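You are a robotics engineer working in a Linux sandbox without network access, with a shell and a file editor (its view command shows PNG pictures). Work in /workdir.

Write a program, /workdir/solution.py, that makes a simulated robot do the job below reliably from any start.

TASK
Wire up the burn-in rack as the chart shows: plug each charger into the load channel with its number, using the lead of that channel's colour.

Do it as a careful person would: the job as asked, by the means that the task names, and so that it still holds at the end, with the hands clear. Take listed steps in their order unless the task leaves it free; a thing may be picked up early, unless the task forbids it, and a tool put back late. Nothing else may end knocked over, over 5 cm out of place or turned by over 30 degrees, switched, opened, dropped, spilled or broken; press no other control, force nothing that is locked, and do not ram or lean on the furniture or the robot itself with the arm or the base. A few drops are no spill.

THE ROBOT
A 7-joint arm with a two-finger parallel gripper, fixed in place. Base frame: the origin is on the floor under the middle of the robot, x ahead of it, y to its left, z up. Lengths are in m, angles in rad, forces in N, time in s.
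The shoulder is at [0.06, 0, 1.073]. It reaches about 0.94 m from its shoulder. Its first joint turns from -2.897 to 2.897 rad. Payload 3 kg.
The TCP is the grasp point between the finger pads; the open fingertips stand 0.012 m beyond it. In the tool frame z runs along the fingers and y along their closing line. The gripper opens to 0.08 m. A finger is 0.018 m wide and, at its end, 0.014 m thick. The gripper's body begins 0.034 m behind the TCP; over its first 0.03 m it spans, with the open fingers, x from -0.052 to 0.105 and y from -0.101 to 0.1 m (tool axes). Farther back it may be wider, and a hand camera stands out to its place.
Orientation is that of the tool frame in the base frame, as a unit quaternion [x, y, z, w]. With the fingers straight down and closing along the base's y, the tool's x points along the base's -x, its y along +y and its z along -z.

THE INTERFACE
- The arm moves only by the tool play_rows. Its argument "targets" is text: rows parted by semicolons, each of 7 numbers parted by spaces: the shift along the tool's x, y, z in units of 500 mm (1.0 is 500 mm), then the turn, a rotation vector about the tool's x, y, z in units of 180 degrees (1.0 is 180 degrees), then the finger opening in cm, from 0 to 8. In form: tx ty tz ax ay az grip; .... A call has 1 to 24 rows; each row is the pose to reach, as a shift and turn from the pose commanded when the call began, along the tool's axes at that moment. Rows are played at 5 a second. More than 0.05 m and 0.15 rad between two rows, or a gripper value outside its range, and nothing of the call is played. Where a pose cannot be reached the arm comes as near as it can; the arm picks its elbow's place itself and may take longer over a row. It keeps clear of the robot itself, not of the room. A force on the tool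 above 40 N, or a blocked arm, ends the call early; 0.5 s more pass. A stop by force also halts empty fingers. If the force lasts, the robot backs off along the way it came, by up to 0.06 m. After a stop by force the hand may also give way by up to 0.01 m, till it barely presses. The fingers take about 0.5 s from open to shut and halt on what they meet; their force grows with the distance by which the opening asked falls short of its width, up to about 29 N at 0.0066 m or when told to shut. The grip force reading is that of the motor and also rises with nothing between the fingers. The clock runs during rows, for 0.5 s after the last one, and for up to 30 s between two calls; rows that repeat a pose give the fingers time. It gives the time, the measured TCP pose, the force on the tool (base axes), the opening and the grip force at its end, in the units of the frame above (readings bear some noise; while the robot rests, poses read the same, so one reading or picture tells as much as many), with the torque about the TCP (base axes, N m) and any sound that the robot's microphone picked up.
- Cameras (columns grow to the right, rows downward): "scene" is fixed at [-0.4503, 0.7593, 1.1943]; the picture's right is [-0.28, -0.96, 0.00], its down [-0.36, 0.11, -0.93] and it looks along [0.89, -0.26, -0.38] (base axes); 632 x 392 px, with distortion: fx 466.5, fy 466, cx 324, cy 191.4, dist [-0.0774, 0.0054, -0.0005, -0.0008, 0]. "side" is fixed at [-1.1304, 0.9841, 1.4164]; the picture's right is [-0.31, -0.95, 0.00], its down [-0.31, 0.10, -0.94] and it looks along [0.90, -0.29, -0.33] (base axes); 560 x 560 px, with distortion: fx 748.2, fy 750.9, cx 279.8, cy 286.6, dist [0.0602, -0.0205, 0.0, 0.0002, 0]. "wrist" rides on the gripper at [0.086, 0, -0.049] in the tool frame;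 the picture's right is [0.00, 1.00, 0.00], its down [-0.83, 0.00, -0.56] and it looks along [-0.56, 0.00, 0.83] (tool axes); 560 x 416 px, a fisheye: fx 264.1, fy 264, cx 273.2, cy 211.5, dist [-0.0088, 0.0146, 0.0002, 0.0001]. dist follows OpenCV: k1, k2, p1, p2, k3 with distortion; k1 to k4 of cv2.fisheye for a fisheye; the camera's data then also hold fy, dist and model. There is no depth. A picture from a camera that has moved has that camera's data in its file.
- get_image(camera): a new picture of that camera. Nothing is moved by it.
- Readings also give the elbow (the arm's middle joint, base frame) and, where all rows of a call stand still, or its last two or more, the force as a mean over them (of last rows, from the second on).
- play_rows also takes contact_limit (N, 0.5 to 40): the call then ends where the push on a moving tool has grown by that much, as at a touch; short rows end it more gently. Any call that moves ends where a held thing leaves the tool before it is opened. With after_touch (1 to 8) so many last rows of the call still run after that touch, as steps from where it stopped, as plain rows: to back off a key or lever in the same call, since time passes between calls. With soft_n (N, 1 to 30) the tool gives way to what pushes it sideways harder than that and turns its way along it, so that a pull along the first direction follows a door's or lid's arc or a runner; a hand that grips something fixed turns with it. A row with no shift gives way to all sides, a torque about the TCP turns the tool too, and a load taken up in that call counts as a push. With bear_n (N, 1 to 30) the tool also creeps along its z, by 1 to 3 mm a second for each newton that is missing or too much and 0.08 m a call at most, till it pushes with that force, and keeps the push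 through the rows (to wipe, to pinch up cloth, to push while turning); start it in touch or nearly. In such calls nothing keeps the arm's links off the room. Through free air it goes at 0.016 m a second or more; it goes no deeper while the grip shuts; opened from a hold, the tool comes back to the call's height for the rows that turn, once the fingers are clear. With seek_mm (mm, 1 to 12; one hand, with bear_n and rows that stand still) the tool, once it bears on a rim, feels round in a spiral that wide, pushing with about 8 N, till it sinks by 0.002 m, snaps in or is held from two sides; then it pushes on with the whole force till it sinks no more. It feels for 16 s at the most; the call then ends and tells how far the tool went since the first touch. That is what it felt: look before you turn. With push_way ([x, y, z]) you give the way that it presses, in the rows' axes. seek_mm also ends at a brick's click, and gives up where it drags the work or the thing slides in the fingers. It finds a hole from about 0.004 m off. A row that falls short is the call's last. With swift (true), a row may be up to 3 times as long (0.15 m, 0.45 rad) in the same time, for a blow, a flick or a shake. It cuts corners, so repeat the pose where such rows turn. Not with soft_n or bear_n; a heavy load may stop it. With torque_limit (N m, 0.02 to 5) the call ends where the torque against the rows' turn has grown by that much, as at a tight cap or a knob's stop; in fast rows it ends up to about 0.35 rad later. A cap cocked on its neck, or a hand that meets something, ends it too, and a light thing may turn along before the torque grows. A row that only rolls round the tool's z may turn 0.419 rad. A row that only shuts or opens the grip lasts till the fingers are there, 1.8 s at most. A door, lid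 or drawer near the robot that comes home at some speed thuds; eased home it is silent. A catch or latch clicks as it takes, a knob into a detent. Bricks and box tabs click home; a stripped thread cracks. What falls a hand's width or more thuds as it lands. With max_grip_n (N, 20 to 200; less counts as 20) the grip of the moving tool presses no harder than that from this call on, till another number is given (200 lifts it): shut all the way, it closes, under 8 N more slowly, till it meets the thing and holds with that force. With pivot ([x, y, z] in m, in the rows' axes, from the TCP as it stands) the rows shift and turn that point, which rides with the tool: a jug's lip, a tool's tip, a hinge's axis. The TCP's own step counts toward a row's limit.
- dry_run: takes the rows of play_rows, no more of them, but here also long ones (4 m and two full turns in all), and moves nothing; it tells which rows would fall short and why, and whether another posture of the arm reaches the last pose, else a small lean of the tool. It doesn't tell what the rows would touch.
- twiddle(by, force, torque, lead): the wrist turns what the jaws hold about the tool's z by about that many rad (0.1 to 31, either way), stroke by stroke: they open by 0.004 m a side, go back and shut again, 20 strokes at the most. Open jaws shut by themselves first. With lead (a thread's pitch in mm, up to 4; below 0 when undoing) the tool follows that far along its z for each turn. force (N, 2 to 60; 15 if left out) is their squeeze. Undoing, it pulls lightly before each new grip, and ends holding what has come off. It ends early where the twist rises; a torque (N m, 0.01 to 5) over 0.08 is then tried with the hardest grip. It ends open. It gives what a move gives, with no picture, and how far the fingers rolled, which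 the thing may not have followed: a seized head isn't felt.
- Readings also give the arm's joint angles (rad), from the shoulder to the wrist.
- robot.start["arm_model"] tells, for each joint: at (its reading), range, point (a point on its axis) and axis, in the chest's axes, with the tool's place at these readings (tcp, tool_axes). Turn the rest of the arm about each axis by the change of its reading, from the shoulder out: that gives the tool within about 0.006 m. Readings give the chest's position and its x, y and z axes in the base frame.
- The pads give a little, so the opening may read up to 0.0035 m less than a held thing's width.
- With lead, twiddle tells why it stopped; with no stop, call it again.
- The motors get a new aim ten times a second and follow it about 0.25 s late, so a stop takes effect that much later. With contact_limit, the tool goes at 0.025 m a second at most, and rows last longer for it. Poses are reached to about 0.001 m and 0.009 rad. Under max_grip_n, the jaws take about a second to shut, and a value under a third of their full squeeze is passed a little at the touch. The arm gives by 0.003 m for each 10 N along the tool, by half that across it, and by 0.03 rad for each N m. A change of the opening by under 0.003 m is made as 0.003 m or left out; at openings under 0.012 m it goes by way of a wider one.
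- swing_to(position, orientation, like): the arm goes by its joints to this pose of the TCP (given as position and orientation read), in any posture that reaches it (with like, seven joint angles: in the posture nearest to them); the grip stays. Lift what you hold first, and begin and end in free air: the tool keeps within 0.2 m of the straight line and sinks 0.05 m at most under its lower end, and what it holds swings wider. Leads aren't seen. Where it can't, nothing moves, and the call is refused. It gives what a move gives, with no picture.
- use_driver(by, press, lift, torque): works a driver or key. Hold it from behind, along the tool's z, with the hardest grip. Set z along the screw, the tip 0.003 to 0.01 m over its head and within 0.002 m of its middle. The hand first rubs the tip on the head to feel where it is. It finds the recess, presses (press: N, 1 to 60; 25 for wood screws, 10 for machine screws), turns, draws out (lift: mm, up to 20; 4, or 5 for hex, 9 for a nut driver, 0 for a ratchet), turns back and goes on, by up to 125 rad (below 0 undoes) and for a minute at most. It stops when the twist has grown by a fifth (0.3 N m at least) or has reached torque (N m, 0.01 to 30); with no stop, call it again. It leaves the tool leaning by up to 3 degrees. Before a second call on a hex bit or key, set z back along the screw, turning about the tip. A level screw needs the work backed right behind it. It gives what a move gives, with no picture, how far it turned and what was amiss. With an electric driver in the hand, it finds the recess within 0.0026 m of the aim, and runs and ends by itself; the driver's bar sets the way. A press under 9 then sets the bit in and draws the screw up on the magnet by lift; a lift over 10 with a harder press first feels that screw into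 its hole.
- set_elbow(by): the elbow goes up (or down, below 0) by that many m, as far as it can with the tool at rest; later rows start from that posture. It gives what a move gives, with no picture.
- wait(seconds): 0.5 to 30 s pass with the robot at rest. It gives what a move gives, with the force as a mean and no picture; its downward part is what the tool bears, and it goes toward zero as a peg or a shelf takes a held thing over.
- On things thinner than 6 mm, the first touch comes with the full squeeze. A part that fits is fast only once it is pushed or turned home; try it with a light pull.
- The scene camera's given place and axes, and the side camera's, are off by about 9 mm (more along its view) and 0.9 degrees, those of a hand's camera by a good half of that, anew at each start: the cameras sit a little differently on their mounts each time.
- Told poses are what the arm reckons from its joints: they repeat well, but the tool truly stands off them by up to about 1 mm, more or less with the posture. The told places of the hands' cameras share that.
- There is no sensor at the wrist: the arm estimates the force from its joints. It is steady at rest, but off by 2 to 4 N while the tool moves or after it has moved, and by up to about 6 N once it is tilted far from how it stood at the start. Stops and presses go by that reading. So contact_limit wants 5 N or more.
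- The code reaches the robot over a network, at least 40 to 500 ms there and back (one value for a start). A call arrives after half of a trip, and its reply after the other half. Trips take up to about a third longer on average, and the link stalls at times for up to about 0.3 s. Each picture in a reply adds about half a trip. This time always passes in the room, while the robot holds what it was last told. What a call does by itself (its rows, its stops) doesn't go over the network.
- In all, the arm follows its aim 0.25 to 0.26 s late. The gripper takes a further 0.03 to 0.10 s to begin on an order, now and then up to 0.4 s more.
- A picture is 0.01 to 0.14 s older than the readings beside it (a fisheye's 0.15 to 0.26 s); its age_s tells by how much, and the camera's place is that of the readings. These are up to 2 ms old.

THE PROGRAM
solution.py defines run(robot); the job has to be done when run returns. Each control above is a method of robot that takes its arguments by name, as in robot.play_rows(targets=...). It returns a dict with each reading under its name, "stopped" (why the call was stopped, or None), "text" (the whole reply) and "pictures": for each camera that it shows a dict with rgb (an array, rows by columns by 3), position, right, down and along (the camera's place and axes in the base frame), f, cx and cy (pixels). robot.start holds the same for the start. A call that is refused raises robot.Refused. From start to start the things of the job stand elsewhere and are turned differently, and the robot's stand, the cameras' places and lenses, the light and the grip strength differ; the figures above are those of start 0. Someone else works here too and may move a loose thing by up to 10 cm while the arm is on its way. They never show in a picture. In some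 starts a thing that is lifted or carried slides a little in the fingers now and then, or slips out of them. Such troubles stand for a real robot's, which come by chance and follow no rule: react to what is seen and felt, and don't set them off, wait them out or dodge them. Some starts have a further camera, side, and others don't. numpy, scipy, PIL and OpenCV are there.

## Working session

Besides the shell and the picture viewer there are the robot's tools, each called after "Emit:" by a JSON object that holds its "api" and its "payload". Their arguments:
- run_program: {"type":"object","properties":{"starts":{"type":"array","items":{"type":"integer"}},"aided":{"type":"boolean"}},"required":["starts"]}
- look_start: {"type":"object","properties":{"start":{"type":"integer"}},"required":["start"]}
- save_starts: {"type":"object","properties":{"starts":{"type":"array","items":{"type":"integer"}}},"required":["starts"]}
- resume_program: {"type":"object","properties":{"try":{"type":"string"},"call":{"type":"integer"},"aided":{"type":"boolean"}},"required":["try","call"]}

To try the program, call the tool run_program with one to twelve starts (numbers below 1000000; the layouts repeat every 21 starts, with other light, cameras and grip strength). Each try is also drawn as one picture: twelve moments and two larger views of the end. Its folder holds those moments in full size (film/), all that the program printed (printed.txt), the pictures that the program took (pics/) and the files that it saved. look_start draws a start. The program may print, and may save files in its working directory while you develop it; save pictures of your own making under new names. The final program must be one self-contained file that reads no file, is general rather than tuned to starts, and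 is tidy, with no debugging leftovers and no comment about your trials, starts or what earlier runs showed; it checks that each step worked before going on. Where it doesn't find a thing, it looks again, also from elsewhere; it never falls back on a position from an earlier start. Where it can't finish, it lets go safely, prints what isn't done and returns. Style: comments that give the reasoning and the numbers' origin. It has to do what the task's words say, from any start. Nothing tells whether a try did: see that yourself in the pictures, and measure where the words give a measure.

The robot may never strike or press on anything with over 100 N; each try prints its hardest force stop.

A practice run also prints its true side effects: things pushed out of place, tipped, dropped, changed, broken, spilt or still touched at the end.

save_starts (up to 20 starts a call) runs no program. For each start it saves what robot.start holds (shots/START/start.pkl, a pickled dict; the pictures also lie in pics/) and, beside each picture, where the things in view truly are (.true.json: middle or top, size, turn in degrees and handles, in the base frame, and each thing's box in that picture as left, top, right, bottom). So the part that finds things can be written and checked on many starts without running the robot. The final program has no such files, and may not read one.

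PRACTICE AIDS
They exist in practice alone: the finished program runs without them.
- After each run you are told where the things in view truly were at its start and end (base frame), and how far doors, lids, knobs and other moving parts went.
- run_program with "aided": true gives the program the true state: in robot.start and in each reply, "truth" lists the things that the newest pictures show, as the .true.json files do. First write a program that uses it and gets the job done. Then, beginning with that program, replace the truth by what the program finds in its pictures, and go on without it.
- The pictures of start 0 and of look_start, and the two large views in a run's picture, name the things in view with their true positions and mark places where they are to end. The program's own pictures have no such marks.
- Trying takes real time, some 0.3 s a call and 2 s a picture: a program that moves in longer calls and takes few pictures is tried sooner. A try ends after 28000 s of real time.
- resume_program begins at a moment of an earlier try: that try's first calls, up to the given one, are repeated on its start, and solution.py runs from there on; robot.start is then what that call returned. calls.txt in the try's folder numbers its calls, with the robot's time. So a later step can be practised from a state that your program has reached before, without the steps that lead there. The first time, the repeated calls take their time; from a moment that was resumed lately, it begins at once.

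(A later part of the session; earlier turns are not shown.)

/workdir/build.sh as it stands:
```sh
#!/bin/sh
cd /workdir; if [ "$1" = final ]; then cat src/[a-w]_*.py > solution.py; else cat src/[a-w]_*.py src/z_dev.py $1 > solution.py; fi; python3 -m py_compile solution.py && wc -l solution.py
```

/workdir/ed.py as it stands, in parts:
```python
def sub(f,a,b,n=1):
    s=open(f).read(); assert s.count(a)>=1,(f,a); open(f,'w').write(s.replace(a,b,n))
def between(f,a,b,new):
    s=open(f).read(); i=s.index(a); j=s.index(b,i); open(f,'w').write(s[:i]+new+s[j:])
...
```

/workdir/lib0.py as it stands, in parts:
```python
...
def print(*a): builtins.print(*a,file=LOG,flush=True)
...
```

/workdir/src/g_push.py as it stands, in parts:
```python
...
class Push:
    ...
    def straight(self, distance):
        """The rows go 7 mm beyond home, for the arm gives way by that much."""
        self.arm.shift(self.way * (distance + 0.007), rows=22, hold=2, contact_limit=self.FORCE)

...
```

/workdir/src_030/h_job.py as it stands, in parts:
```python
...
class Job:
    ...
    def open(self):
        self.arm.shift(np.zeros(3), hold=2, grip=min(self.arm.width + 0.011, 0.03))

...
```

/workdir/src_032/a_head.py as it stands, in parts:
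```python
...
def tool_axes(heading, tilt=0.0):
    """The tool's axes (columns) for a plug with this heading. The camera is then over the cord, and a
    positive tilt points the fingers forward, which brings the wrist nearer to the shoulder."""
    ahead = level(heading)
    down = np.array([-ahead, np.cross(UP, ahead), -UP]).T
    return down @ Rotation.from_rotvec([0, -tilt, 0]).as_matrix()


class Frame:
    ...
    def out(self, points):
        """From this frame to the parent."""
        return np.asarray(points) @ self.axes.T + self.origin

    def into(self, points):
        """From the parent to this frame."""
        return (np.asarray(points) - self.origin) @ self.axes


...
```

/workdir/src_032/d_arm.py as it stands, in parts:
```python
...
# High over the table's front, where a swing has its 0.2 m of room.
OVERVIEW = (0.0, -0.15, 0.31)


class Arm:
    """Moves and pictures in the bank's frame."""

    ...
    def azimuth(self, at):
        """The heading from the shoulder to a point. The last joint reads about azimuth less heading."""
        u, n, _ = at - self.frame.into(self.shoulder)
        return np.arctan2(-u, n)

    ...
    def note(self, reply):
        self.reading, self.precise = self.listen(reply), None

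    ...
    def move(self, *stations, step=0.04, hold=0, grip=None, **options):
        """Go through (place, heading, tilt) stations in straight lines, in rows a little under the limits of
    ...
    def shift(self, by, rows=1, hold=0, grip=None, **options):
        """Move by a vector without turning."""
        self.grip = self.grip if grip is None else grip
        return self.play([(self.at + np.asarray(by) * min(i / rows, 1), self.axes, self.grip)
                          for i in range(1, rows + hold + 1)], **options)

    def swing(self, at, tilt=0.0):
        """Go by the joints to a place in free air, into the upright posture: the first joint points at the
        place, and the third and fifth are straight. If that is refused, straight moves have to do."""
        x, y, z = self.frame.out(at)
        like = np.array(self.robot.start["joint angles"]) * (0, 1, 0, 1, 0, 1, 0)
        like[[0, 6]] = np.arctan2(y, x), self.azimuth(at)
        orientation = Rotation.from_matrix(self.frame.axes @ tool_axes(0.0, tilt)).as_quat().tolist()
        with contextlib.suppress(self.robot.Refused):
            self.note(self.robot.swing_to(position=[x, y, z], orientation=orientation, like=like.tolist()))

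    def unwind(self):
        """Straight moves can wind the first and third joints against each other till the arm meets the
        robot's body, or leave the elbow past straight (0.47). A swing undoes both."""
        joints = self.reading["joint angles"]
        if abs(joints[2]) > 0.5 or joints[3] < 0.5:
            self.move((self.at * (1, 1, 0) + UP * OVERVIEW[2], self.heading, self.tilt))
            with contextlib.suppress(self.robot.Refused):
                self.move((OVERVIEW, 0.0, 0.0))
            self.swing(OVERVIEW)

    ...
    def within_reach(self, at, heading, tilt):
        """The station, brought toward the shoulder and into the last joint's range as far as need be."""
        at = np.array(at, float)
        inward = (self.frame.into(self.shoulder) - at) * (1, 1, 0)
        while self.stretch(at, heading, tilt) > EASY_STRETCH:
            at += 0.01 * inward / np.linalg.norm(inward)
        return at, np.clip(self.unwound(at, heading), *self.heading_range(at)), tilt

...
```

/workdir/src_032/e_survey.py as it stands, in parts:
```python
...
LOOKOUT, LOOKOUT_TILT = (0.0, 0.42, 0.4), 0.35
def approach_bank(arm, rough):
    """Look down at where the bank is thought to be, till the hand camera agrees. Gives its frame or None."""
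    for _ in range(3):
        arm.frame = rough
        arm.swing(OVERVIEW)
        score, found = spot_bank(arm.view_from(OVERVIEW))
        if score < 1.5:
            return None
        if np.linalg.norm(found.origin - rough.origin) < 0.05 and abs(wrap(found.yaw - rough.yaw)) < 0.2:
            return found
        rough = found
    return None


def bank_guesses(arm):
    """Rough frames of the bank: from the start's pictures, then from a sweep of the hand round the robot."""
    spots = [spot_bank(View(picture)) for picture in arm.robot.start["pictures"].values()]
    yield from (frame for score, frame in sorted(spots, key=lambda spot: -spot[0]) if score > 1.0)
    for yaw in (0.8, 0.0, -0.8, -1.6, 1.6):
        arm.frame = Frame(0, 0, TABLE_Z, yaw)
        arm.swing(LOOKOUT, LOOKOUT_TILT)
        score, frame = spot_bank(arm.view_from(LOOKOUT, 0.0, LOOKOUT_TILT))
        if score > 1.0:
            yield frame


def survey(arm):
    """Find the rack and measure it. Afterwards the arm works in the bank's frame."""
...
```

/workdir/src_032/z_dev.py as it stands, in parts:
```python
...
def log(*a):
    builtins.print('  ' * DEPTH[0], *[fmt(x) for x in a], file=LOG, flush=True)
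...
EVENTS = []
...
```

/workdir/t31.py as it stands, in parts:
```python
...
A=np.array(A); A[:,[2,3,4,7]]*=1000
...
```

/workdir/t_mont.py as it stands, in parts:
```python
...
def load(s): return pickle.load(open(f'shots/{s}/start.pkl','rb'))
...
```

Emit:
{"api": "run_program", "payload": {"starts": [86]}}

```text
start 86: the program ran to its end; ended at 6 s after 18 calls; force stops 0; side effects: none; picture: runs/042_start86/film.png
truly, at the start (base frame, m): red lead middle [0.051, 0.589, 0.742]; red flat plug middle [0.106, 0.664, 0.745], turned -49.0 degrees; red barrel plug middle [0.133, 0.634, 0.745], turned -49.0 degrees; yellow lead middle [-0.1, 0.681, 0.742]; yellow flat plug middle [-0.043, 0.756, 0.745], turned -50.0 degrees; yellow barrel plug middle [-0.017, 0.725, 0.745], turned -50.0 degrees; green lead middle [0.143, 0.431, 0.742]; green flat plug middle [0.2, 0.503, 0.745], turned -49.0 degrees; green barrel plug middle [0.227, 0.476, 0.745], turned -53.0 degrees; blue lead middle [-0.032, 0.637, 0.742]; blue flat plug middle [0.025, 0.71, 0.745], turned -50.0 degrees; blue barrel plug middle [0.051, 0.68, 0.745], turned -50.0 degrees; orange lead middle [0.261, 0.294, 0.742]; orange flat plug middle [0.325, 0.363, 0.745], turned -56.0 degrees; orange barrel plug middle [0.348, 0.33, 0.745], turned -56.0 degrees; white lead middle [0.08, 0.474, 0.742]
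truly, at the end (base frame, m): red lead middle [0.051, 0.589, 0.742]; red flat plug middle [0.106, 0.664, 0.745], turned -49.0 degrees; red barrel plug middle [0.133, 0.634, 0.745], turned -49.0 degrees; yellow lead middle [-0.1, 0.681, 0.742]; yellow flat plug middle [-0.043, 0.756, 0.745], turned -50.0 degrees; yellow barrel plug middle [-0.017, 0.725, 0.745], turned -50.0 degrees; green lead middle [0.143, 0.431, 0.742]; green flat plug middle [0.2, 0.503, 0.745], turned -49.0 degrees; green barrel plug middle [0.227, 0.476, 0.745], turned -53.0 degrees; blue lead middle [-0.032, 0.637, 0.742]; blue flat plug middle [0.025, 0.71, 0.745], turned -50.0 degrees; blue barrel plug middle [0.051, 0.68, 0.745], turned -50.0 degrees; orange lead middle [0.261, 0.294, 0.742]; orange flat plug middle [0.325, 0.363, 0.745], turned -56.0 degrees; orange barrel plug middle [0.348, 0.33, 0.745], turned -56.0 degrees; white lead middle [0.08, 0.474, 0.742]
[1. 0. 0.] would fall short: row 4, 5, 6, 7 (row 4: the arm would meet the robot's body; short by 0.04 m and 0.0 rad; another posture of the arm reaches the last pose)
[0. 1. 0.] would fall short: row 5, 6, 7 (row 5: the arm would meet the robot's body; short by 0.01 m and 0.0 rad; another posture of the arm reaches the last pose)
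[0. 0. 1.] would fall short: row 4, 5, 6, 7 (row 4: the arm would meet the robot's body; short by 0.016 m and 0.0 rad; no clear posture reaches the last pose from here; it does with the tool turned by [0.0, -0.262, 0.0] rad about the base axes)
[-1. -0. -0.] every row is in reach
[-0. -1. -0.] would fall short: row 1, 2, 3, 4, 5, 6, 7 (row 1: the arm would meet the robot's body; short by 0.006 m and 0.0 rad; no clear posture reaches the last pose from here)
[-0. -0. -1.] every row is in reach
[0.7 0.7 0. ] would fall short: row 6, 7 (row 6: the arm would meet the robot's body; short by 0.026 m and 0.0 rad; another posture of the arm reaches the last pose)
[ 0.7 -0.7  0. ] would fall short: row 2, 3, 4, 5, 6, 7 (row 2: the arm would meet the robot's body; short by 0.032 m and 0.0 rad; another posture of the arm reaches the last pose)
[-0.1782  0.4098  1.0888] [0.637, -0.866, 1.182, 2.222, 0.796, 1.408, 1.48]
it found no way there; nothing moved
[-0.1782  0.4501  1.089 ] [0.4, -1.016, 1.258, 2.091, 0.942, 1.536, 1.374]
it found no way there; nothing moved
[-0.1777  0.4899  1.0886] [0.243, -1.042, 1.321, 1.967, 0.991, 1.574, 1.349]
it found no way there; nothing moved
[-0.1778  0.5306  1.0892] [0.094, -1.051, 1.386, 1.831, 1.023, 1.599, 1.347]
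it found no way there; nothing moved
[-0.1777  0.5501  1.0891] [0.017, -1.075, 1.407, 1.758, 1.052, 1.625, 1.346]
it found no way there; nothing moved
```

View /workdir/runs/040_start86/pics/000_side.png

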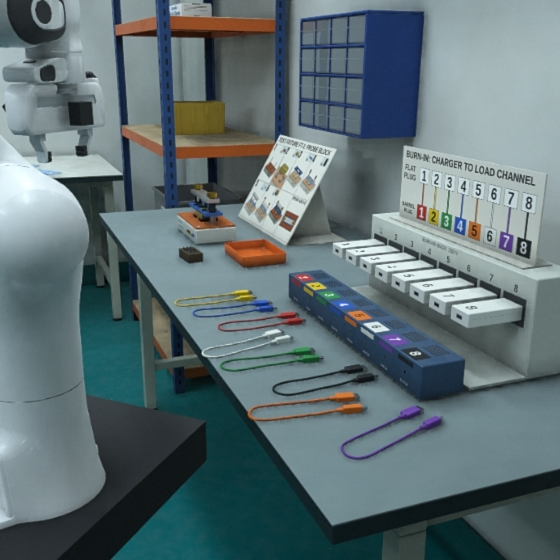

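```bash
cd /workdir; cat > /tmp/x_p.py <<'E'
def run(robot):
    arm = Arm(robot); ARM[0]=arm
    goal=np.array([0.1,0.48,1.05])
    def dry(*pts):
        rows=[np.r_[(p-arm.at) @ arm.axes/0.5,0,0,0,8] for p in pts]
        return robot.dry_run(targets=";".join(" ".join("%.5f" % v for v in row) for row in rows))['text'][:130]
    for dz in (0,-0.1,-0.2):
        for d in ((0,0),(-0.1,0),(-0.1,0.1),(0,0.1),(0,0.2)):
            p=arm.at+(*d,dz); print(d,dz,dry(p,goal+(0,0,dz),goal))
    def sw(at):
        x, y, z = at
        like = np.array(robot.start["joint angles"]) * (0, 1, 0, 1, 0, 1, 0)
        like[[0, 6]] = np.arctan2(y, x), np.arctan2(y, x)
        try:
            arm.note(robot.swing_to(position=[x, y, z], orientation=[0,1,0,0], like=like.tolist())); print('ok', arm.reading['joint angles']); return True
        except robot.Refused as e: print(e)
    for k in range(5):
        arm.shift(np.array([0,0,-0.04]),hold=1); print(arm.at, arm.reading['joint angles'])
        if sw(goal): return
E
./build.sh /tmp/x_p.py
```

```text
1675 solution.py
```

Emit:
{"api": "run_program", "payload": {"starts": [86]}}

```text
start 86: the program ran to its end; ended at 6 s after 25 calls; force stops 0; side effects: none; picture: runs/043_start86/film.png
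truly, at the start (base frame, m): red lead middle [0.051, 0.589, 0.742]; red flat plug middle [0.106, 0.664, 0.745], turned -49.0 degrees; red barrel plug middle [0.133, 0.634, 0.745], turned -49.0 degrees; yellow lead middle [-0.1, 0.681, 0.742]; yellow flat plug middle [-0.043, 0.756, 0.745], turned -50.0 degrees; yellow barrel plug middle [-0.017, 0.725, 0.745], turned -50.0 degrees; green lead middle [0.143, 0.431, 0.742]; green flat plug middle [0.2, 0.503, 0.745], turned -49.0 degrees; green barrel plug middle [0.227, 0.476, 0.745], turned -53.0 degrees; blue lead middle [-0.032, 0.637, 0.742]; blue flat plug middle [0.025, 0.71, 0.745], turned -50.0 degrees; blue barrel plug middle [0.051, 0.68, 0.745], turned -50.0 degrees; orange lead middle [0.261, 0.294, 0.742]; orange flat plug middle [0.325, 0.363, 0.745], turned -56.0 degrees; orange barrel plug middle [0.348, 0.33, 0.745], turned -56.0 degrees; white lead middle [0.08, 0.474, 0.742]
truly, at the end (base frame, m): red lead middle [0.051, 0.589, 0.742]; red flat plug middle [0.106, 0.664, 0.745], turned -49.0 degrees; red barrel plug middle [0.133, 0.634, 0.745], turned -49.0 degrees; yellow lead middle [-0.1, 0.681, 0.742]; yellow flat plug middle [-0.043, 0.756, 0.745], turned -50.0 degrees; yellow barrel plug middle [-0.017, 0.725, 0.745], turned -50.0 degrees; green lead middle [0.143, 0.431, 0.742]; green flat plug middle [0.2, 0.503, 0.745], turned -49.0 degrees; green barrel plug middle [0.227, 0.476, 0.745], turned -53.0 degrees; blue lead middle [-0.032, 0.637, 0.742]; blue flat plug middle [0.025, 0.71, 0.745], turned -50.0 degrees; blue barrel plug middle [0.051, 0.68, 0.745], turned -50.0 degrees; orange lead middle [0.261, 0.294, 0.742]; orange flat plug middle [0.325, 0.363, 0.745], turned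 -56.0 degrees; orange barrel plug middle [0.348, 0.33, 0.745], turned -56.0 degrees; white lead middle [0.08, 0.474, 0.742]
by 0.182 m and 0.0 rad; another posture of the arm r
(-0.1, 0.1) 0 would fall short: row 2, 3 (row 2: the arm would meet the robot's body; short by 0.155 m and 0.0 rad; another posture of the arm r
(0, 0.1) 0 would fall short: row 2, 3 (row 2: the arm would meet the robot's body; short by 0.164 m and 0.0 rad; another posture of the arm r
(0, 0.2) 0 would fall short: row 1, 2, 3 (row 1: the arm would meet the robot's body; short by 0.01 m and 0.0 rad; another posture of the arm
(0, 0) -0.1 would fall short: row 2, 3 (row 2: the arm would meet the robot's body; short by 0.183 m and 0.0 rad; another posture of the arm r
(-0.1, 0) -0.1 would fall short: row 2, 3 (row 2: the arm would meet the robot's body; short by 0.184 m and 0.0 rad; another posture of the arm r
(-0.1, 0.1) -0.1 would fall short: row 2, 3 (row 2: the arm would meet the robot's body; short by 0.131 m and 0.0 rad; another posture of the arm r
(0, 0.1) -0.1 would fall short: row 2, 3 (row 2: the arm would meet the robot's body; short by 0.127 m and 0.0 rad; another posture of the arm r
(0, 0.2) -0.1 would fall short: row 2, 3 (row 2: the arm would meet the robot's body; short by 0.072 m and 0.0 rad; another posture of the arm r
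(0, 0) -0.2 would fall short: row 2, 3 (row 2: the arm would meet the robot's body; short by 0.182 m and 0.0 rad; another posture of the arm r
(-0.1, 0) -0.2 would fall short: row 2, 3 (row 2: the arm would meet the robot's body; short by 0.173 m and 0.0 rad; another posture of the arm r
(-0.1, 0.1) -0.2 would fall short: row 2, 3 (row 2: the arm would meet the robot's body; short by 0.131 m and 0.0 rad; another posture of the arm r
(0, 0.1) -0.2 would fall short: row 2, 3 (row 2: the arm would meet the robot's body; short by 0.129 m and 0.0 rad; another posture of the arm r
(0, 0.2) -0.2 would fall short: row 2, 3 (row 2: the arm would meet the robot's body; short by 0.071 m and 0.0 rad; another posture of the arm r
[-0.1776  0.3701  1.049 ] [0.93, -0.695, 1.093, 2.41, 0.66, 1.185, 1.623]
it found no way there; nothing moved
[-0.1778  0.3697  1.0087] [0.876, -0.684, 1.199, 2.463, 0.724, 1.094, 1.595]
it found no way there; nothing moved
[-0.1783  0.3695  0.969 ] [0.777, -0.728, 1.34, 2.491, 0.846, 1.045, 1.527]
it found no way there; nothing moved
[-0.1779  0.3701  0.929 ] [0.681, -0.757, 1.484, 2.508, 0.962, 0.99, 1.464]
it found no way there; nothing moved
[-0.178   0.37    0.8886] [0.581, -0.773, 1.634, 2.51, 1.063, 0.923, 1.412]
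it found no way there; nothing moved
```

```bash
cd /workdir; cat > t49.py <<'E'
import pickle,numpy as np
from scipy.spatial.transform import Rotation as R
s=pickle.load(open('shots/86/start.pkl','rb')); m=s['arm_model']; ch=np.array(s['chest position'])
def fk(q):
    P=np.array(m['point']+[m['tcp']],float); A=np.array(m['axis'],float)
    for i in range(len(q)):
        r=R.from_rotvec(A[i]*(q[i]-m['at'][i])); P[i+1:]=r.apply(P[i+1:]-P[i])+P[i]; 
        if i<6: A[i+1:]=r.apply(A[i+1:])
    return P+ch
if __name__=='__main__':
  np.set_printoptions(precision=3,suppress=True,linewidth=200)
  for q in ([0.946,-0.719,1.021,2.346,0.627,1.288],[1.082,-0.602,0.932,2.358,0.506,1.216],[0.36,-1.31,1.11,2.33,1.06,1.71],[-0.13,-1.51,1.33,2.05,1.37,1.71],[0.637,-0.866,1.182,2.222,0.796,1.408],[0.4,-1.016,1.258,2.091,0.942,1.536],[0.017,-1.075,1.407,1.758,1.052,1.625],[0.876,-0.684,1.199,2.463,0.724,1.094],[0.581,-0.773,1.634,2.51,1.063,0.923],[1.07,-0.52,0.69,2.65,0.4,0.95],[1.12,-0.46,0.62,2.5,0.3,1.05],[1.44,-.11,.53,2.25,.07,.99],[0.4,-.6,-.06,2.68,-.04,1.05]):
    P=fk(q); print(np.array(q),'elb',P[3],'wr',P[5],'tcp',P[7])
  print(np.array(m['point'])+ch)
E
python3 t49.py; ls runs | grep -E "start(2|23|44|65|107|128)$"; for d in runs/03[02]_start{65,94,100} runs/039_start128; do head -3 $d/log.txt | cut -c1-220; done
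```

```text
[ 0.946 -0.719  1.021  2.346  0.627  1.288] elb [-0.1   -0.101  1.339] wr [-0.172  0.282  1.295] tcp [-0.178  0.37   1.088]
[ 1.082 -0.602  0.932  2.358  0.506  1.216] elb [-0.063 -0.091  1.361] wr [-0.164  0.283  1.296] tcp [-0.178  0.37   1.089]
[ 0.36 -1.31  1.11  2.33  1.06  1.71] elb [-0.243 -0.035  1.19 ] wr [-0.128  0.329  1.281] tcp [-0.086  0.406  1.074]
[-0.13 -1.51  1.33  2.05  1.37  1.71] elb [-0.241  0.12   1.112] wr [-0.085  0.471  1.195] tcp [-0.022  0.545  0.993]
[ 0.637 -0.866  1.182  2.222  0.796  1.408] elb [-0.163 -0.07   1.301] wr [-0.186  0.322  1.296] tcp [-0.178  0.41   1.089]
[ 0.4   -1.016  1.258  2.091  0.942  1.536] elb [-0.206 -0.027  1.261] wr [-0.195  0.364  1.296] tcp [-0.177  0.45   1.089]
[ 0.017 -1.075  1.407  1.758  1.052  1.625] elb [-0.213  0.077  1.235] wr [-0.197  0.464  1.296] tcp [-0.177  0.55   1.089]
[ 0.876 -0.684  1.199  2.463  0.724  1.094] elb [-0.112 -0.086  1.337] wr [-0.175  0.282  1.215] tcp [-0.177  0.37   1.008]
[ 0.581 -0.773  1.634  2.51   1.063  0.923] elb [-0.173 -0.054  1.295] wr [-0.192  0.283  1.095] tcp [-0.178  0.37   0.888]
[ 1.07 -0.52  0.69  2.65  0.4   0.95] elb [-0.035 -0.064  1.379] wr [-0.024  0.293  1.216] tcp [-0.013  0.38   1.009]
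[ 1.12 -0.46  0.62  2.5   0.3   1.05] elb [-0.018 -0.051  1.386] wr [-0.029  0.321  1.261] tcp [-0.025  0.408  1.054]
[ 1.44 -0.11  0.53  2.25  0.07  0.99] elb [0.023 0.041 1.395] wr [-0.111  0.382  1.252] tcp [-0.142  0.463  1.045]
[ 0.4  -0.6  -0.06  2.68 -0.04  1.05] elb [-0.04  -0.048  1.38 ] wr [0.311 0.085 1.265] tcp [0.396 0.117 1.059]
[[ 0.06   0.     1.073]
 [ 0.06   0.     1.073]
 [-0.062 -0.169  1.31 ]
 [-0.1   -0.101  1.339]
 [-0.172  0.282  1.296]
 [-0.172  0.282  1.296]
 [-0.178  0.37   1.189]]
013_start2
016_start2
019_start2
022_start23
023_start2
030_start65
031_start65
039_start128
 #1 t3 9 at [-0.2, -149.7, 310.1] miss 0.3 h-0.00 t-0.00 q7 0.63 F [1.1, 0.1, 0.4] w 0.08  Q [1.4, -0.14, -0.02, 2.29, -0.0, 1.0]
 look w000 [-0.0006, -0.15, 0.3101] t 3.0
 #3 t6 9 at [-199.9, -80.2, 180.0] miss 0.2 h0.00 t0.10 q7 0.90 F [-0.3, -2.8, 1.3] w 0.08  Q [1.56, 0.52, 0.03, 1.76, -0.12, 0.8]
 #1 t3 9 at [0.3, -150.5, 309.7] miss 0.7 h0.00 t0.00 q7 0.33 F [0.2, 1.1, 0.0] w 0.08  Q [1.25, -0.22, -0.19, 2.37, -0.05, 0.98]
 look w000 [-0.0001, -0.1507, 0.3097] t 2.8
 #3 t6 9 at [-199.1, -79.1, 179.2] miss 1.5 h-0.00 t0.10 q7 0.61 F [-0.4, 1.7, 0.9] w 0.08  Q [1.44, 0.38, -0.1, 2.0, -0.03, 0.69]
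 #1 t3 9 at [-0.0, -150.4, 310.5] miss 0.6 h-0.00 t-0.00 q7 0.37 F [0.1, 0.9, 0.6] w 0.0799  Q [1.19, -0.17, -0.04, 2.32, -0.0, 1.0]
 look w000 [0.0004, -0.1505, 0.3107] t 2.6
 #3 t5 9 at [-200.5, -80.3, 178.5] miss 1.6 h0.00 t0.10 q7 0.68 F [-1.2, 0.1, 0.9] w 0.0799  Q [1.39, 0.41, 0.03, 1.94, -0.11, 0.71]
 SWING [-0.0002, -0.1498, 0.3096] [1.18, -0.15, 0.19, 2.3, 0.03, 1.0, 0.54] None angles: [1.176, -0.148, 0.188, 2.295, 0.033, 0.997, 0.536] | elbow: [0.0579, 0.0372, 1.3982] | chest position: [0.0001, -0.0, 1.0728] | che
 #2 t4 3 at [0.4, -150.6, 310.6] miss 0.9 h0.00 t0.00 q7 0.52 F [-1.3, -0.8, 0.4] w 0.08  Q [1.18, -0.16, 0.19, 2.3, 0.04, 0.99]
 look w000 [0.0004, -0.1503, 0.3107] t 3.6
```

```bash
cd /workdir; cat > /tmp/x_p.py <<'E'
def run(robot):
    arm = Arm(robot); ARM[0]=arm
    def dry(*pts):
        rows=[np.r_[(p-arm.at) @ arm.axes/0.5,0,0,0,8] for p in pts]
        t=robot.dry_run(targets=";".join(" ".join("%.5f" % v for v in row) for row in rows))['text']
        return '.' if 'every row' in t else 'o' if 'another posture' in t else 't' if 'tool turned' in t else '#'
    for z in (1.09,1.35):
        for y in np.arange(0.7,0.14,-0.05):
            log('%.2f'%y,''.join(dry(np.array([x,y,z])) for x in np.arange(-0.4,0.31,0.05)))
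E
./build.sh /tmp/x_p.py
```

```text
1665 solution.py
```

Emit:
{"api": "run_program", "payload": {"starts": [86,2]}}

```text
start 86: the program ran to its end; ended at 27 s after 360 calls; force stops 0; side effects: none; picture: runs/044_start86/film.png
truly, at the start (base frame, m): red lead middle [0.051, 0.589, 0.742]; red flat plug middle [0.106, 0.664, 0.745], turned -49.0 degrees; red barrel plug middle [0.133, 0.634, 0.745], turned -49.0 degrees; yellow lead middle [-0.1, 0.681, 0.742]; yellow flat plug middle [-0.043, 0.756, 0.745], turned -50.0 degrees; yellow barrel plug middle [-0.017, 0.725, 0.745], turned -50.0 degrees; green lead middle [0.143, 0.431, 0.742]; green flat plug middle [0.2, 0.503, 0.745], turned -49.0 degrees; green barrel plug middle [0.227, 0.476, 0.745], turned -53.0 degrees; blue lead middle [-0.032, 0.637, 0.742]; blue flat plug middle [0.025, 0.71, 0.745], turned -50.0 degrees; blue barrel plug middle [0.051, 0.68, 0.745], turned -50.0 degrees; orange lead middle [0.261, 0.294, 0.742]; orange flat plug middle [0.325, 0.363, 0.745], turned -56.0 degrees; orange barrel plug middle [0.348, 0.33, 0.745], turned -56.0 degrees; white lead middle [0.08, 0.474, 0.742]
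truly, at the end (base frame, m): red lead middle [0.051, 0.589, 0.742]; red flat plug middle [0.106, 0.664, 0.745], turned -49.0 degrees; red barrel plug middle [0.133, 0.634, 0.745], turned -49.0 degrees; yellow lead middle [-0.1, 0.681, 0.742]; yellow flat plug middle [-0.043, 0.756, 0.745], turned -50.0 degrees; yellow barrel plug middle [-0.017, 0.725, 0.745], turned -50.0 degrees; green lead middle [0.143, 0.431, 0.742]; green flat plug middle [0.2, 0.503, 0.745], turned -49.0 degrees; green barrel plug middle [0.227, 0.476, 0.745], turned -53.0 degrees; blue lead middle [-0.032, 0.637, 0.742]; blue flat plug middle [0.025, 0.71, 0.745], turned -50.0 degrees; blue barrel plug middle [0.051, 0.68, 0.745], turned -50.0 degrees; orange lead middle [0.261, 0.294, 0.742]; orange flat plug middle [0.325, 0.363, 0.745], turned -56.0 degrees; orange barrel plug middle [0.348, 0.33, 0.745], turned -56.0 degrees; white lead middle [0.08, 0.474, 0.742]

start 2: the program ran to its end; ended at 84 s after 360 calls; force stops 0; side effects: none; picture: runs/044_start2/film.png
truly, at the start (base frame, m): red lead middle [0.051, 0.589, 0.742]; red flat plug middle [0.106, 0.664, 0.745], turned -49.0 degrees; red barrel plug middle [0.133, 0.634, 0.745], turned -49.0 degrees; yellow lead middle [-0.1, 0.681, 0.742]; yellow flat plug middle [-0.043, 0.756, 0.745], turned -50.0 degrees; yellow barrel plug middle [-0.017, 0.725, 0.745], turned -50.0 degrees; green lead middle [0.142, 0.431, 0.742]; green flat plug middle [0.2, 0.503, 0.745], turned -49.0 degrees; green barrel plug middle [0.226, 0.476, 0.745], turned -53.0 degrees; blue lead middle [-0.032, 0.637, 0.742]; blue flat plug middle [0.025, 0.71, 0.745], turned -50.0 degrees; blue barrel plug middle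 [0.051, 0.68, 0.745], turned -50.0 degrees; orange lead middle [0.261, 0.294, 0.742]; orange flat plug middle [0.325, 0.363, 0.745], turned -56.0 degrees; orange barrel plug middle [0.347, 0.33, 0.745], turned -56.0 degrees; white lead middle [0.08, 0.474, 0.742]
truly, at the end (base frame, m): red lead middle [0.051, 0.589, 0.742]; red flat plug middle [0.106, 0.664, 0.745], turned -49.0 degrees; red barrel plug middle [0.133, 0.634, 0.745], turned -49.0 degrees; yellow lead middle [-0.1, 0.681, 0.742]; yellow flat plug middle [-0.043, 0.756, 0.745], turned -50.0 degrees; yellow barrel plug middle [-0.017, 0.725, 0.745], turned -50.0 degrees; green lead middle [0.142, 0.431, 0.742]; green flat plug middle [0.2, 0.503, 0.745], turned -49.0 degrees; green barrel plug middle [0.226, 0.476, 0.745], turned -53.0 degrees; blue lead middle [-0.032, 0.637, 0.742]; blue flat plug middle [0.025, 0.71, 0.745], turned -50.0 degrees; blue barrel plug middle [0.051, 0.68, 0.745], turned -50.0 degrees; orange lead middle [0.261, 0.294, 0.742]; orange flat plug middle [0.325, 0.363, 0.745], turned -56.0 degrees; orange barrel plug middle [0.347, 0.33, 0.745], turned -56.0 degrees; white lead middle [0.08, 0.474, 0.742]
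```

```bash
cd /workdir; paste runs/044_start86/log.txt runs/044_start2/log.txt
```

```text
 0.70 #ttoooooooooooo	 0.70 #tt............
 0.65 toooooooooooooo	 0.65 t..............
 0.60 ttooooooooooooo	 0.60 tt.............
 0.55 t.....ooooooooo	 0.55 tto............
 0.50 .........oooooo	 0.50 oooo...........
 0.45 .......oooooooo	 0.45 ooooo..........
 0.40 .......oooooooo	 0.40 oooooo.........
 0.35 ........ooooooo	 0.35 ooooooo........
 0.30 ....ttt.ooooooo	 0.30 oooottt........
 0.25 ....t#toooooooo	 0.25 oooot#t........
 0.20 ...o##ttooooooo	 0.20 oooo##tt.......
 0.15 ..oo##ttooooooo	 0.15 oooo##tt.......
 0.70 ########tttt###	 0.70 ########tttt###
 0.65 #####tttttttttt	 0.65 #####tttttttttt
 0.60 ####ttooooooott	 0.60 ####tt.......tt
 0.55 ##ttooooooooooo	 0.55 ##ttto.........
 0.50 #t#ttttttoooooo	 0.50 ###tttt........
 0.45 ttttttttttooooo	 0.45 tttttttt.......
 0.40 t..ottttttooooo	 0.40 toootttt.......
 0.35 ..ottt##ttooooo	 0.35 oootttt#t......
 0.30 ..ttttttttooooo	 0.30 ooott#t#tt.....
 0.25 ..tt####toooooo	 0.25 ooott##ttt.....
 0.20 ..ot###ttoooooo	 0.20 ooot###tto.....
 0.15 .oot###ttoooooo	 0.15 oooo###tt......
```

```bash
cd /workdir; cat > /tmp/x_p.py <<'E'
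def run(robot):
    arm = Arm(robot); ARM[0]=arm
    goal=np.array([0.1,0.48,1.05])
    def sw(at, yaw=0.0, use=True):
        x, y, z = at
        like = np.array(robot.start["joint angles"]) * (0, 1, 0, 1, 0, 1, 0)
        like[[0, 6]] = np.arctan2(y, x), np.arctan2(y, x)-yaw
        o=(Rotation.from_rotvec([0,0,yaw])*Rotation.from_quat([0,1,0,0])).as_quat().tolist()
        try:
            arm.note(robot.swing_to(position=[x, y, z], orientation=o, **(dict(like=like.tolist()) if use else {}))); log('ok', np.array(at), arm.reading['joint angles']); return True
        except robot.Refused as e: log(np.array(at),use,e)
    for d in [(-0.04,0,0)]*4+[(0,-0.04,0)]*10:
        arm.shift(np.array(d),hold=1)
        if sw(goal): return
        sw(arm.at+(0,0,0.01),0,False)
    for at,yaw in (((-0.2,-0.35,1.1),-1.0),((0.3,-0.3,1.1),-0.8),((0.45,0.1,1.1),0)):
        sw(at,yaw) or sw(at,yaw,False)
    sw(goal)
E
./build.sh /tmp/x_p.py
```

```text
1674 solution.py
```

Emit:
{"api": "run_program", "payload": {"starts": [86]}}

```text
start 86: the program ran to its end; ended at 47 s after 48 calls; force stops 0; side effects: none; picture: runs/045_start86/film.png
truly, at the start (base frame, m): red lead middle [0.051, 0.589, 0.742]; red flat plug middle [0.106, 0.664, 0.745], turned -49.0 degrees; red barrel plug middle [0.133, 0.634, 0.745], turned -49.0 degrees; yellow lead middle [-0.1, 0.681, 0.742]; yellow flat plug middle [-0.043, 0.756, 0.745], turned -50.0 degrees; yellow barrel plug middle [-0.017, 0.725, 0.745], turned -50.0 degrees; green lead middle [0.143, 0.431, 0.742]; green flat plug middle [0.2, 0.503, 0.745], turned -49.0 degrees; green barrel plug middle [0.227, 0.476, 0.745], turned -53.0 degrees; blue lead middle [-0.032, 0.637, 0.742]; blue flat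 plug middle [0.025, 0.71, 0.745], turned -50.0 degrees; blue barrel plug middle [0.051, 0.68, 0.745], turned -50.0 degrees; orange lead middle [0.261, 0.294, 0.742]; orange flat plug middle [0.325, 0.363, 0.745], turned -56.0 degrees; orange barrel plug middle [0.348, 0.33, 0.745], turned -56.0 degrees; white lead middle [0.08, 0.474, 0.742]
truly, at the end (base frame, m): red lead middle [0.051, 0.589, 0.742]; red flat plug middle [0.106, 0.664, 0.745], turned -49.0 degrees; red barrel plug middle [0.133, 0.634, 0.745], turned -49.0 degrees; yellow lead middle [-0.1, 0.681, 0.742]; yellow flat plug middle [-0.043, 0.756, 0.745], turned -50.0 degrees; yellow barrel plug middle [-0.017, 0.725, 0.745], turned -50.0 degrees; green lead middle [0.143, 0.431, 0.742]; green flat plug middle [0.2, 0.503, 0.745], turned -49.0 degrees; green barrel plug middle [0.227, 0.476, 0.745], turned -53.0 degrees; blue lead middle [-0.032, 0.637, 0.742]; blue flat plug middle [0.025, 0.71, 0.745], turned -50.0 degrees; blue barrel plug middle [0.051, 0.68, 0.745], turned -50.0 degrees; orange lead middle [0.261, 0.294, 0.742]; orange flat plug middle [0.325, 0.363, 0.745], turned -56.0 degrees; orange barrel plug middle [0.348, 0.33, 0.745], turned -56.0 degrees; white lead middle [0.08, 0.474, 0.742]
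```

```bash
cd /workdir; grep -v SWING runs/045_start86/log.txt | cut -c1-250
```

```text
 #1 t1 2 at [-217.9, 369.8, 1088.8] miss 0.3 h-1.57 t-0.00 q7 1.71 F [-1.6, 1.3, 0.9] w 0.0799  Q [0.92, -0.69, 1.1, 2.28, 0.64, 1.29]
 [0.1, 0.48, 1.05] True it found no way there; nothing moved
 ok [-0.2179, 0.3698, 1.0988] [0.723, -1.0, 1.14, 2.227, 0.873, 1.517, 1.525]
 #2 t3 2 at [-257.4, 369.3, 1099.0] miss 0.6 h-1.57 t0.00 q7 1.60 F [-1.5, 1.2, 0.5] w 0.0799  Q [0.71, -0.99, 1.2, 2.15, 0.89, 1.52]
 [0.1, 0.48, 1.05] True it found no way there; nothing moved
 ok [-0.2574, 0.3693, 1.109] [0.674, -1.052, 1.173, 2.128, 0.93, 1.592, 1.573]
 #3 t5 2 at [-297.1, 369.0, 1109.2] miss 0.6 h-1.57 t0.00 q7 1.65 F [-0.9, 1.0, 1.8] w 0.0799  Q [0.65, -1.04, 1.23, 2.04, 0.95, 1.6]
 [0.1, 0.48, 1.05] True it found no way there; nothing moved
 ok [-0.2971, 0.369, 1.1192] [0.583, -1.173, 1.178, 2.009, 1.04, 1.724, 1.592]
 #4 t7 2 at [-336.9, 368.6, 1118.9] miss 0.9 h-1.57 t0.00 q7 1.67 F [-1.2, 1.6, 0.2] w 0.0799  Q [0.56, -1.16, 1.22, 1.91, 1.06, 1.73]
 [0.1, 0.48, 1.05] True it found no way there; nothing moved
 ok [-0.3369, 0.3686, 1.1289] [0.511, -1.25, 1.169, 1.885, 1.127, 1.826, 1.642]
 #5 t9 2 at [-337.2, 329.3, 1128.8] miss 0.6 h-1.57 t-0.00 q7 1.67 F [-0.8, 1.7, 1.2] w 0.0799  Q [0.63, -1.28, 1.13, 1.97, 1.11, 1.84]
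 [0.1, 0.48, 1.05] True it found no way there; nothing moved
 ok [-0.3372, 0.3293, 1.1388] [0.586, -1.326, 1.087, 1.944, 1.145, 1.904, 1.648]
 #6 t11 2 at [-337.0, 289.4, 1139.0] miss 0.5 h-1.57 t0.00 q7 1.68 F [-0.9, 1.7, 1.4] w 0.0799  Q [0.69, -1.36, 1.05, 2.02, 1.13, 1.92]
 [0.1, 0.48, 1.05] True it found no way there; nothing moved
 ok [-0.337, 0.2894, 1.149] [0.695, -1.328, 1.044, 2.0, 1.105, 1.92, 1.684]
 #7 t13 2 at [-336.8, 248.9, 1148.8] miss 1.0 h-1.57 t-0.00 q7 1.72 F [-1.8, 2.4, 0.2] w 0.0799  Q [0.8, -1.37, 1.0, 2.07, 1.09, 1.94]
 [0.1, 0.48, 1.05] True it found no way there; nothing moved
 ok [-0.3368, 0.2489, 1.1588] [0.81, -1.328, 1.0, 2.049, 1.063, 1.93, 1.735]
 #8 t15 2 at [-337.1, 208.4, 1159.0] miss 0.8 h-1.57 t-0.00 q7 1.78 F [-0.6, 1.5, 0.0] w 0.0799  Q [0.91, -1.37, 0.96, 2.1, 1.06, 1.96]
 [0.1, 0.48, 1.05] True it found no way there; nothing moved
 ok [-0.3371, 0.2084, 1.169] [0.958, -1.283, 0.972, 2.091, 0.995, 1.902, 1.819]
 #9 t17 2 at [-337.0, 168.0, 1169.2] miss 0.6 h-1.57 t0.00 q7 1.87 F [-1.0, 1.5, 0.5] w 0.0799  Q [1.05, -1.33, 0.94, 2.13, 0.99, 1.94]
 [0.1, 0.48, 1.05] True it found no way there; nothing moved
 ok [-0.337, 0.168, 1.1792] [1.065, -1.288, 0.93, 2.112, 0.963, 1.923, 1.887]
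 #10 t19 2 at [-336.8, 128.3, 1179.1] miss 0.5 h-1.57 t0.00 q7 1.94 F [-1.3, 1.5, 2.3] w 0.0799  Q [1.15, -1.34, 0.9, 2.15, 0.97, 1.96]
 [0.1, 0.48, 1.05] True it found no way there; nothing moved
 ok [-0.3368, 0.1283, 1.1891] [1.244, -1.204, 0.908, 2.136, 0.878, 1.868, 2.012]
 #11 t21 2 at [-336.7, 88.2, 1189.4] miss 0.6 h-1.57 t-0.00 q7 2.04 F [-0.0, 2.4, -0.5] w 0.0799  Q [1.27, -1.31, 0.87, 2.15, 0.93, 1.96]
 [0.1, 0.48, 1.05] True it found no way there; nothing moved
 ok [-0.3367, 0.0882, 1.1994] [1.306, -1.253, 0.871, 2.131, 0.888, 1.93, 2.07]
 #12 t23 2 at [-337.2, 48.0, 1199.3] miss 0.6 h-1.57 t-0.00 q7 2.07 F [-2.2, 1.3, 0.7] w 0.0799  Q [1.29, -1.4, 0.83, 2.13, 0.97, 2.07]
 [0.1, 0.48, 1.05] True it found no way there; nothing moved
 ok [-0.3372, 0.048, 1.2093] [2.241, -0.632, 0.581, 2.204, 0.333, 1.491, -3.583]
 #13 t32 2 at [-337.1, 8.3, 1209.1] miss 0.7 h4.71 t-0.00 q7 -3.52 F [-0.3, 1.2, -0.1] w 0.0799  Q [2.28, -0.67, 0.62, 2.21, 0.37, 1.51]
 [0.1, 0.48, 1.05] True it found no way there; nothing moved
 ok [-0.3371, 0.0083, 1.2191] [2.276, -0.665, 0.611, 2.182, 0.363, 1.531, -3.517]
 #14 t34 2 at [-336.6, -32.0, 1219.1] miss 0.6 h4.71 t-0.00 q7 -3.45 F [-0.9, 1.7, 1.1] w 0.0799  Q [2.31, -0.69, 0.65, 2.18, 0.4, 1.55]
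 [0.1, 0.48, 1.05] True it found no way there; nothing moved
 ok [-0.3366, -0.032, 1.2291] [2.335, -0.674, 0.63, 2.15, 0.377, 1.562, -3.431]
 [-0.2, -0.35, 1.1] True it found no way there; nothing moved
 ok [-0.2, -0.35, 1.1] [2.375, -1.487, 1.03, 2.255, 1.138, 1.923, -2.121]
 [0.3, -0.3, 1.1] True it found no way there; nothing moved
 [0.3, -0.3, 1.1] False it found no way there; nothing moved
 ok [0.45, 0.1, 1.1] [-0.016, -0.483, 0.241, 2.47, 0.119, 1.147, 0.148]
 ok [0.1, 0.48, 1.05] [1.293, -0.173, 0.192, 2.32, 0.035, 0.995, 1.463]
```

```bash
cd /workdir; cat > /tmp/e.py <<'E'
exec(open('/workdir/ed.py').read())
D='src/d_arm.py'
between(D,'    def swing(self','    def unwind','''    def swing(self, at, tilt=0.0, upright=True):
        """Go by the joints to a place in free air, unless no way is found. In the upright posture the first
        joint points at the place, and the third and fifth are straight."""
        x, y, z = self.frame.out(at)
        like = np.array(self.robot.start["joint angles"]) * (0, 1, 0, 1, 0, 1, 0)
        like[[0, 6]] = np.arctan2(y, x), self.azimuth(at)
        orientation = Rotation.from_matrix(self.frame.axes @ tool_axes(0.0, tilt)).as_quat().tolist()
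        with contextlib.suppress(self.robot.Refused):
            self.note(self.robot.swing_to(position=[x, y, z], orientation=orientation,
                                          **({"like": like.tolist()} if upright else {})))

    def come_to(self, at, tilt=0.0):
        """Get to a place in free air from any start: by a swing, else straight, else round the robot's back."""
        start = self.at, self.heading, self.tilt
        self.swing(at, tilt)
        with contextlib.suppress(self.robot.Refused):
            self.move(self.within_reach(at, 0.0, tilt))
        if np.linalg.norm(self.at - at) > 0.1:
            self.move(start)
            self.shift(np.array([-0.06, 0, 0]) @ self.frame.axes, rows=2)
            for waypoint in ROUND_THE_BACK:
                self.swing(self.frame.into(waypoint), upright=waypoint[0] > 0)
            self.swing(at, tilt)

''')
sub(D,'''OVERVIEW = (0.0, -0.15, 0.31)
''','''OVERVIEW = (0.0, -0.15, 0.31)
# As dry_run shows, the robot keeps its arm off a column at about x -0.17, y 0.2 of the base frame. A forearm
# that starts behind it can only get to the table the other way round, by these places.
ROUND_THE_BACK = ((-0.36, 0.0, 1.2), (-0.2, -0.35, 1.1), (0.45, 0.1, 1.1))
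''')
S='src/e_survey.py'
sub(S,'arm.swing(OVERVIEW)','arm.come_to(OVERVIEW)')
sub(S,'arm.swing(LOOKOUT, LOOKOUT_TILT)','arm.come_to(LOOKOUT, LOOKOUT_TILT)')
E
python3 /tmp/e.py; cat > /tmp/x_p.py <<'E'
def run(robot):
    arm = Arm(robot); ARM[0]=arm; survey(arm); print(arm.reading['joint angles'],EVENTS)
E
./build.sh /tmp/x_p.py
```

```text
1675 solution.py
```

Emit:
{"api": "run_program", "payload": {"starts": [86,16,120]}}

```text
start 86: the program ran to its end; ended at 51 s after 26 calls; force stops 0; side effects: none; picture: runs/046_start86/film.png
truly, at the start (base frame, m): red lead middle [0.051, 0.589, 0.742]; red flat plug middle [0.106, 0.664, 0.745], turned -49.0 degrees; red barrel plug middle [0.133, 0.634, 0.745], turned -49.0 degrees; yellow lead middle [-0.1, 0.681, 0.742]; yellow flat plug middle [-0.043, 0.756, 0.745], turned -50.0 degrees; yellow barrel plug middle [-0.017, 0.725, 0.745], turned -50.0 degrees; green lead middle [0.143, 0.431, 0.742]; green flat plug middle [0.2, 0.503, 0.745], turned -49.0 degrees; green barrel plug middle [0.227, 0.476, 0.745], turned -53.0 degrees; blue lead middle [-0.032, 0.637, 0.742]; blue flat plug middle [0.025, 0.71, 0.745], turned -50.0 degrees; blue barrel plug middle [0.051, 0.68, 0.745], turned -50.0 degrees; orange lead middle [0.261, 0.294, 0.742]; orange flat plug middle [0.325, 0.363, 0.745], turned -56.0 degrees; orange barrel plug middle [0.348, 0.33, 0.745], turned -56.0 degrees; white lead middle [0.08, 0.474, 0.742]
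truly, at the end (base frame, m): red lead middle [0.051, 0.589, 0.742]; red flat plug middle [0.106, 0.664, 0.745], turned -49.0 degrees; red barrel plug middle [0.133, 0.634, 0.745], turned -49.0 degrees; yellow lead middle [-0.1, 0.681, 0.742]; yellow flat plug middle [-0.043, 0.756, 0.745], turned -50.0 degrees; yellow barrel plug middle [-0.017, 0.725, 0.745], turned -50.0 degrees; green lead middle [0.143, 0.431, 0.742]; green flat plug middle [0.2, 0.503, 0.745], turned -49.0 degrees; green barrel plug middle [0.227, 0.476, 0.745], turned -53.0 degrees; blue lead middle [-0.032, 0.637, 0.742]; blue flat plug middle [0.025, 0.71, 0.745], turned -50.0 degrees; blue barrel plug middle [0.051, 0.68, 0.745], turned -50.0 degrees; orange lead middle [0.261, 0.294, 0.742]; orange flat plug middle [0.325, 0.363, 0.745], turned -56.0 degrees; orange barrel plug middle [0.348, 0.33, 0.745], turned -56.0 degrees; white lead middle [0.08, 0.474, 0.742]
[0.414, 0.065, 0.56, 2.445, -0.052, 0.639, 0.201] ['swing', 'swing', 'swing', 'swing']

start 16: the program ran to its end; ended at 31 s after 20 calls; force stops 0; side effects: none; picture: runs/046_start16/film.png
truly, at the start (base frame, m): red lead middle [0.182, 0.52, 0.742]; red flat plug middle [0.192, 0.614, 0.745], turned -18.0 degrees; red barrel plug middle [0.229, 0.599, 0.745], turned -18.0 degrees; yellow lead middle [0.043, 0.771, 0.742]; yellow flat plug middle [0.122, 0.822, 0.745], turned -70.0 degrees; yellow barrel plug middle [0.136, 0.784, 0.745], turned -70.0 degrees; green lead middle [0.289, 0.426, 0.742]; green flat plug middle [0.347, 0.5, 0.745], turned -51.0 degrees; green barrel plug middle [0.372, 0.469, 0.745], turned -51.0 degrees; blue lead middle [0.04, 0.595, 0.742]; blue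 flat plug middle [0.103, 0.664, 0.745], turned -55.0 degrees; blue barrel plug middle [0.127, 0.631, 0.745], turned -55.0 degrees; orange lead middle [0.313, 0.247, 0.742]; orange flat plug middle [0.377, 0.316, 0.746], turned -56.0 degrees; orange barrel plug middle [0.4, 0.281, 0.746], turned -55.0 degrees; white lead middle [0.183, 0.459, 0.744]
truly, at the end (base frame, m): red lead middle [0.182, 0.52, 0.742]; red flat plug middle [0.192, 0.614, 0.745], turned -18.0 degrees; red barrel plug middle [0.229, 0.599, 0.745], turned -18.0 degrees; yellow lead middle [0.043, 0.771, 0.742]; yellow flat plug middle [0.122, 0.822, 0.745], turned -70.0 degrees; yellow barrel plug middle [0.136, 0.784, 0.745], turned -70.0 degrees; green lead middle [0.289, 0.426, 0.742]; green flat plug middle [0.347, 0.5, 0.745], turned -51.0 degrees; green barrel plug middle [0.372, 0.469, 0.745], turned -51.0 degrees; blue lead middle [0.04, 0.595, 0.742]; blue flat plug middle [0.103, 0.664, 0.745], turned -55.0 degrees; blue barrel plug middle [0.127, 0.631, 0.745], turned -55.0 degrees; orange lead middle [0.313, 0.247, 0.742]; orange flat plug middle [0.377, 0.316, 0.746], turned -56.0 degrees; orange barrel plug middle [0.4, 0.281, 0.746], turned -55.0 degrees; white lead middle [0.183, 0.459, 0.744]
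[0.323, 0.15, 0.417, 2.334, -0.098, 0.667, 0.024] ['swing']

start 120: the program ran to its end; ended at 24 s after 20 calls; force stops 0; side effects: none; picture: runs/046_start120/film.png
truly, at the start (base frame, m): red lead middle [0.06, 0.581, 0.742]; red flat plug middle [0.141, 0.628, 0.745], turned -72.0 degrees; red barrel plug middle [0.153, 0.59, 0.745], turned -72.0 degrees; yellow lead middle [-0.109, 0.703, 0.742]; yellow flat plug middle [-0.038, 0.764, 0.745], turned -63.0 degrees; yellow barrel plug middle [-0.019, 0.728, 0.745], turned -63.0 degrees; green lead middle [0.177, 0.426, 0.742]; green flat plug middle [0.25, 0.484, 0.745], turned -65.0 degrees; green barrel plug middle [0.268, 0.448, 0.745], turned -65.0 degrees; blue lead middle [-0.057, 0.584, 0.743]; blue flat plug middle [0.027, 0.624, 0.745], turned -77.0 degrees; blue barrel plug middle [0.036, 0.585, 0.746], turned -77.0 degrees; orange lead middle [0.293, 0.259, 0.742]; orange flat plug middle [0.361, 0.323, 0.745], turned -60.0 degrees; orange barrel plug middle [0.381, 0.289, 0.745], turned -60.0 degrees; white lead middle [0.117, 0.429, 0.744]
truly, at the end (base frame, m): red lead middle [0.06, 0.581, 0.742]; red flat plug middle [0.141, 0.628, 0.745], turned -72.0 degrees; red barrel plug middle [0.153, 0.59, 0.745], turned -72.0 degrees; yellow lead middle [-0.109, 0.703, 0.742]; yellow flat plug middle [-0.038, 0.764, 0.745], turned -63.0 degrees; yellow barrel plug middle [-0.019, 0.728, 0.745], turned -63.0 degrees; green lead middle [0.177, 0.426, 0.742]; green flat plug middle [0.25, 0.484, 0.745], turned -65.0 degrees; green barrel plug middle [0.268, 0.448, 0.745], turned -65.0 degrees; blue lead middle [-0.057, 0.584, 0.743]; blue flat plug middle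 [0.027, 0.624, 0.745], turned -77.0 degrees; blue barrel plug middle [0.036, 0.585, 0.746], turned -77.0 degrees; orange lead middle [0.293, 0.259, 0.742]; orange flat plug middle [0.361, 0.323, 0.745], turned -60.0 degrees; orange barrel plug middle [0.381, 0.289, 0.745], turned -60.0 degrees; white lead middle [0.117, 0.429, 0.744]
[0.463, 0.033, 0.379, 2.471, -0.019, 0.641, 0.094] ['swing']
```

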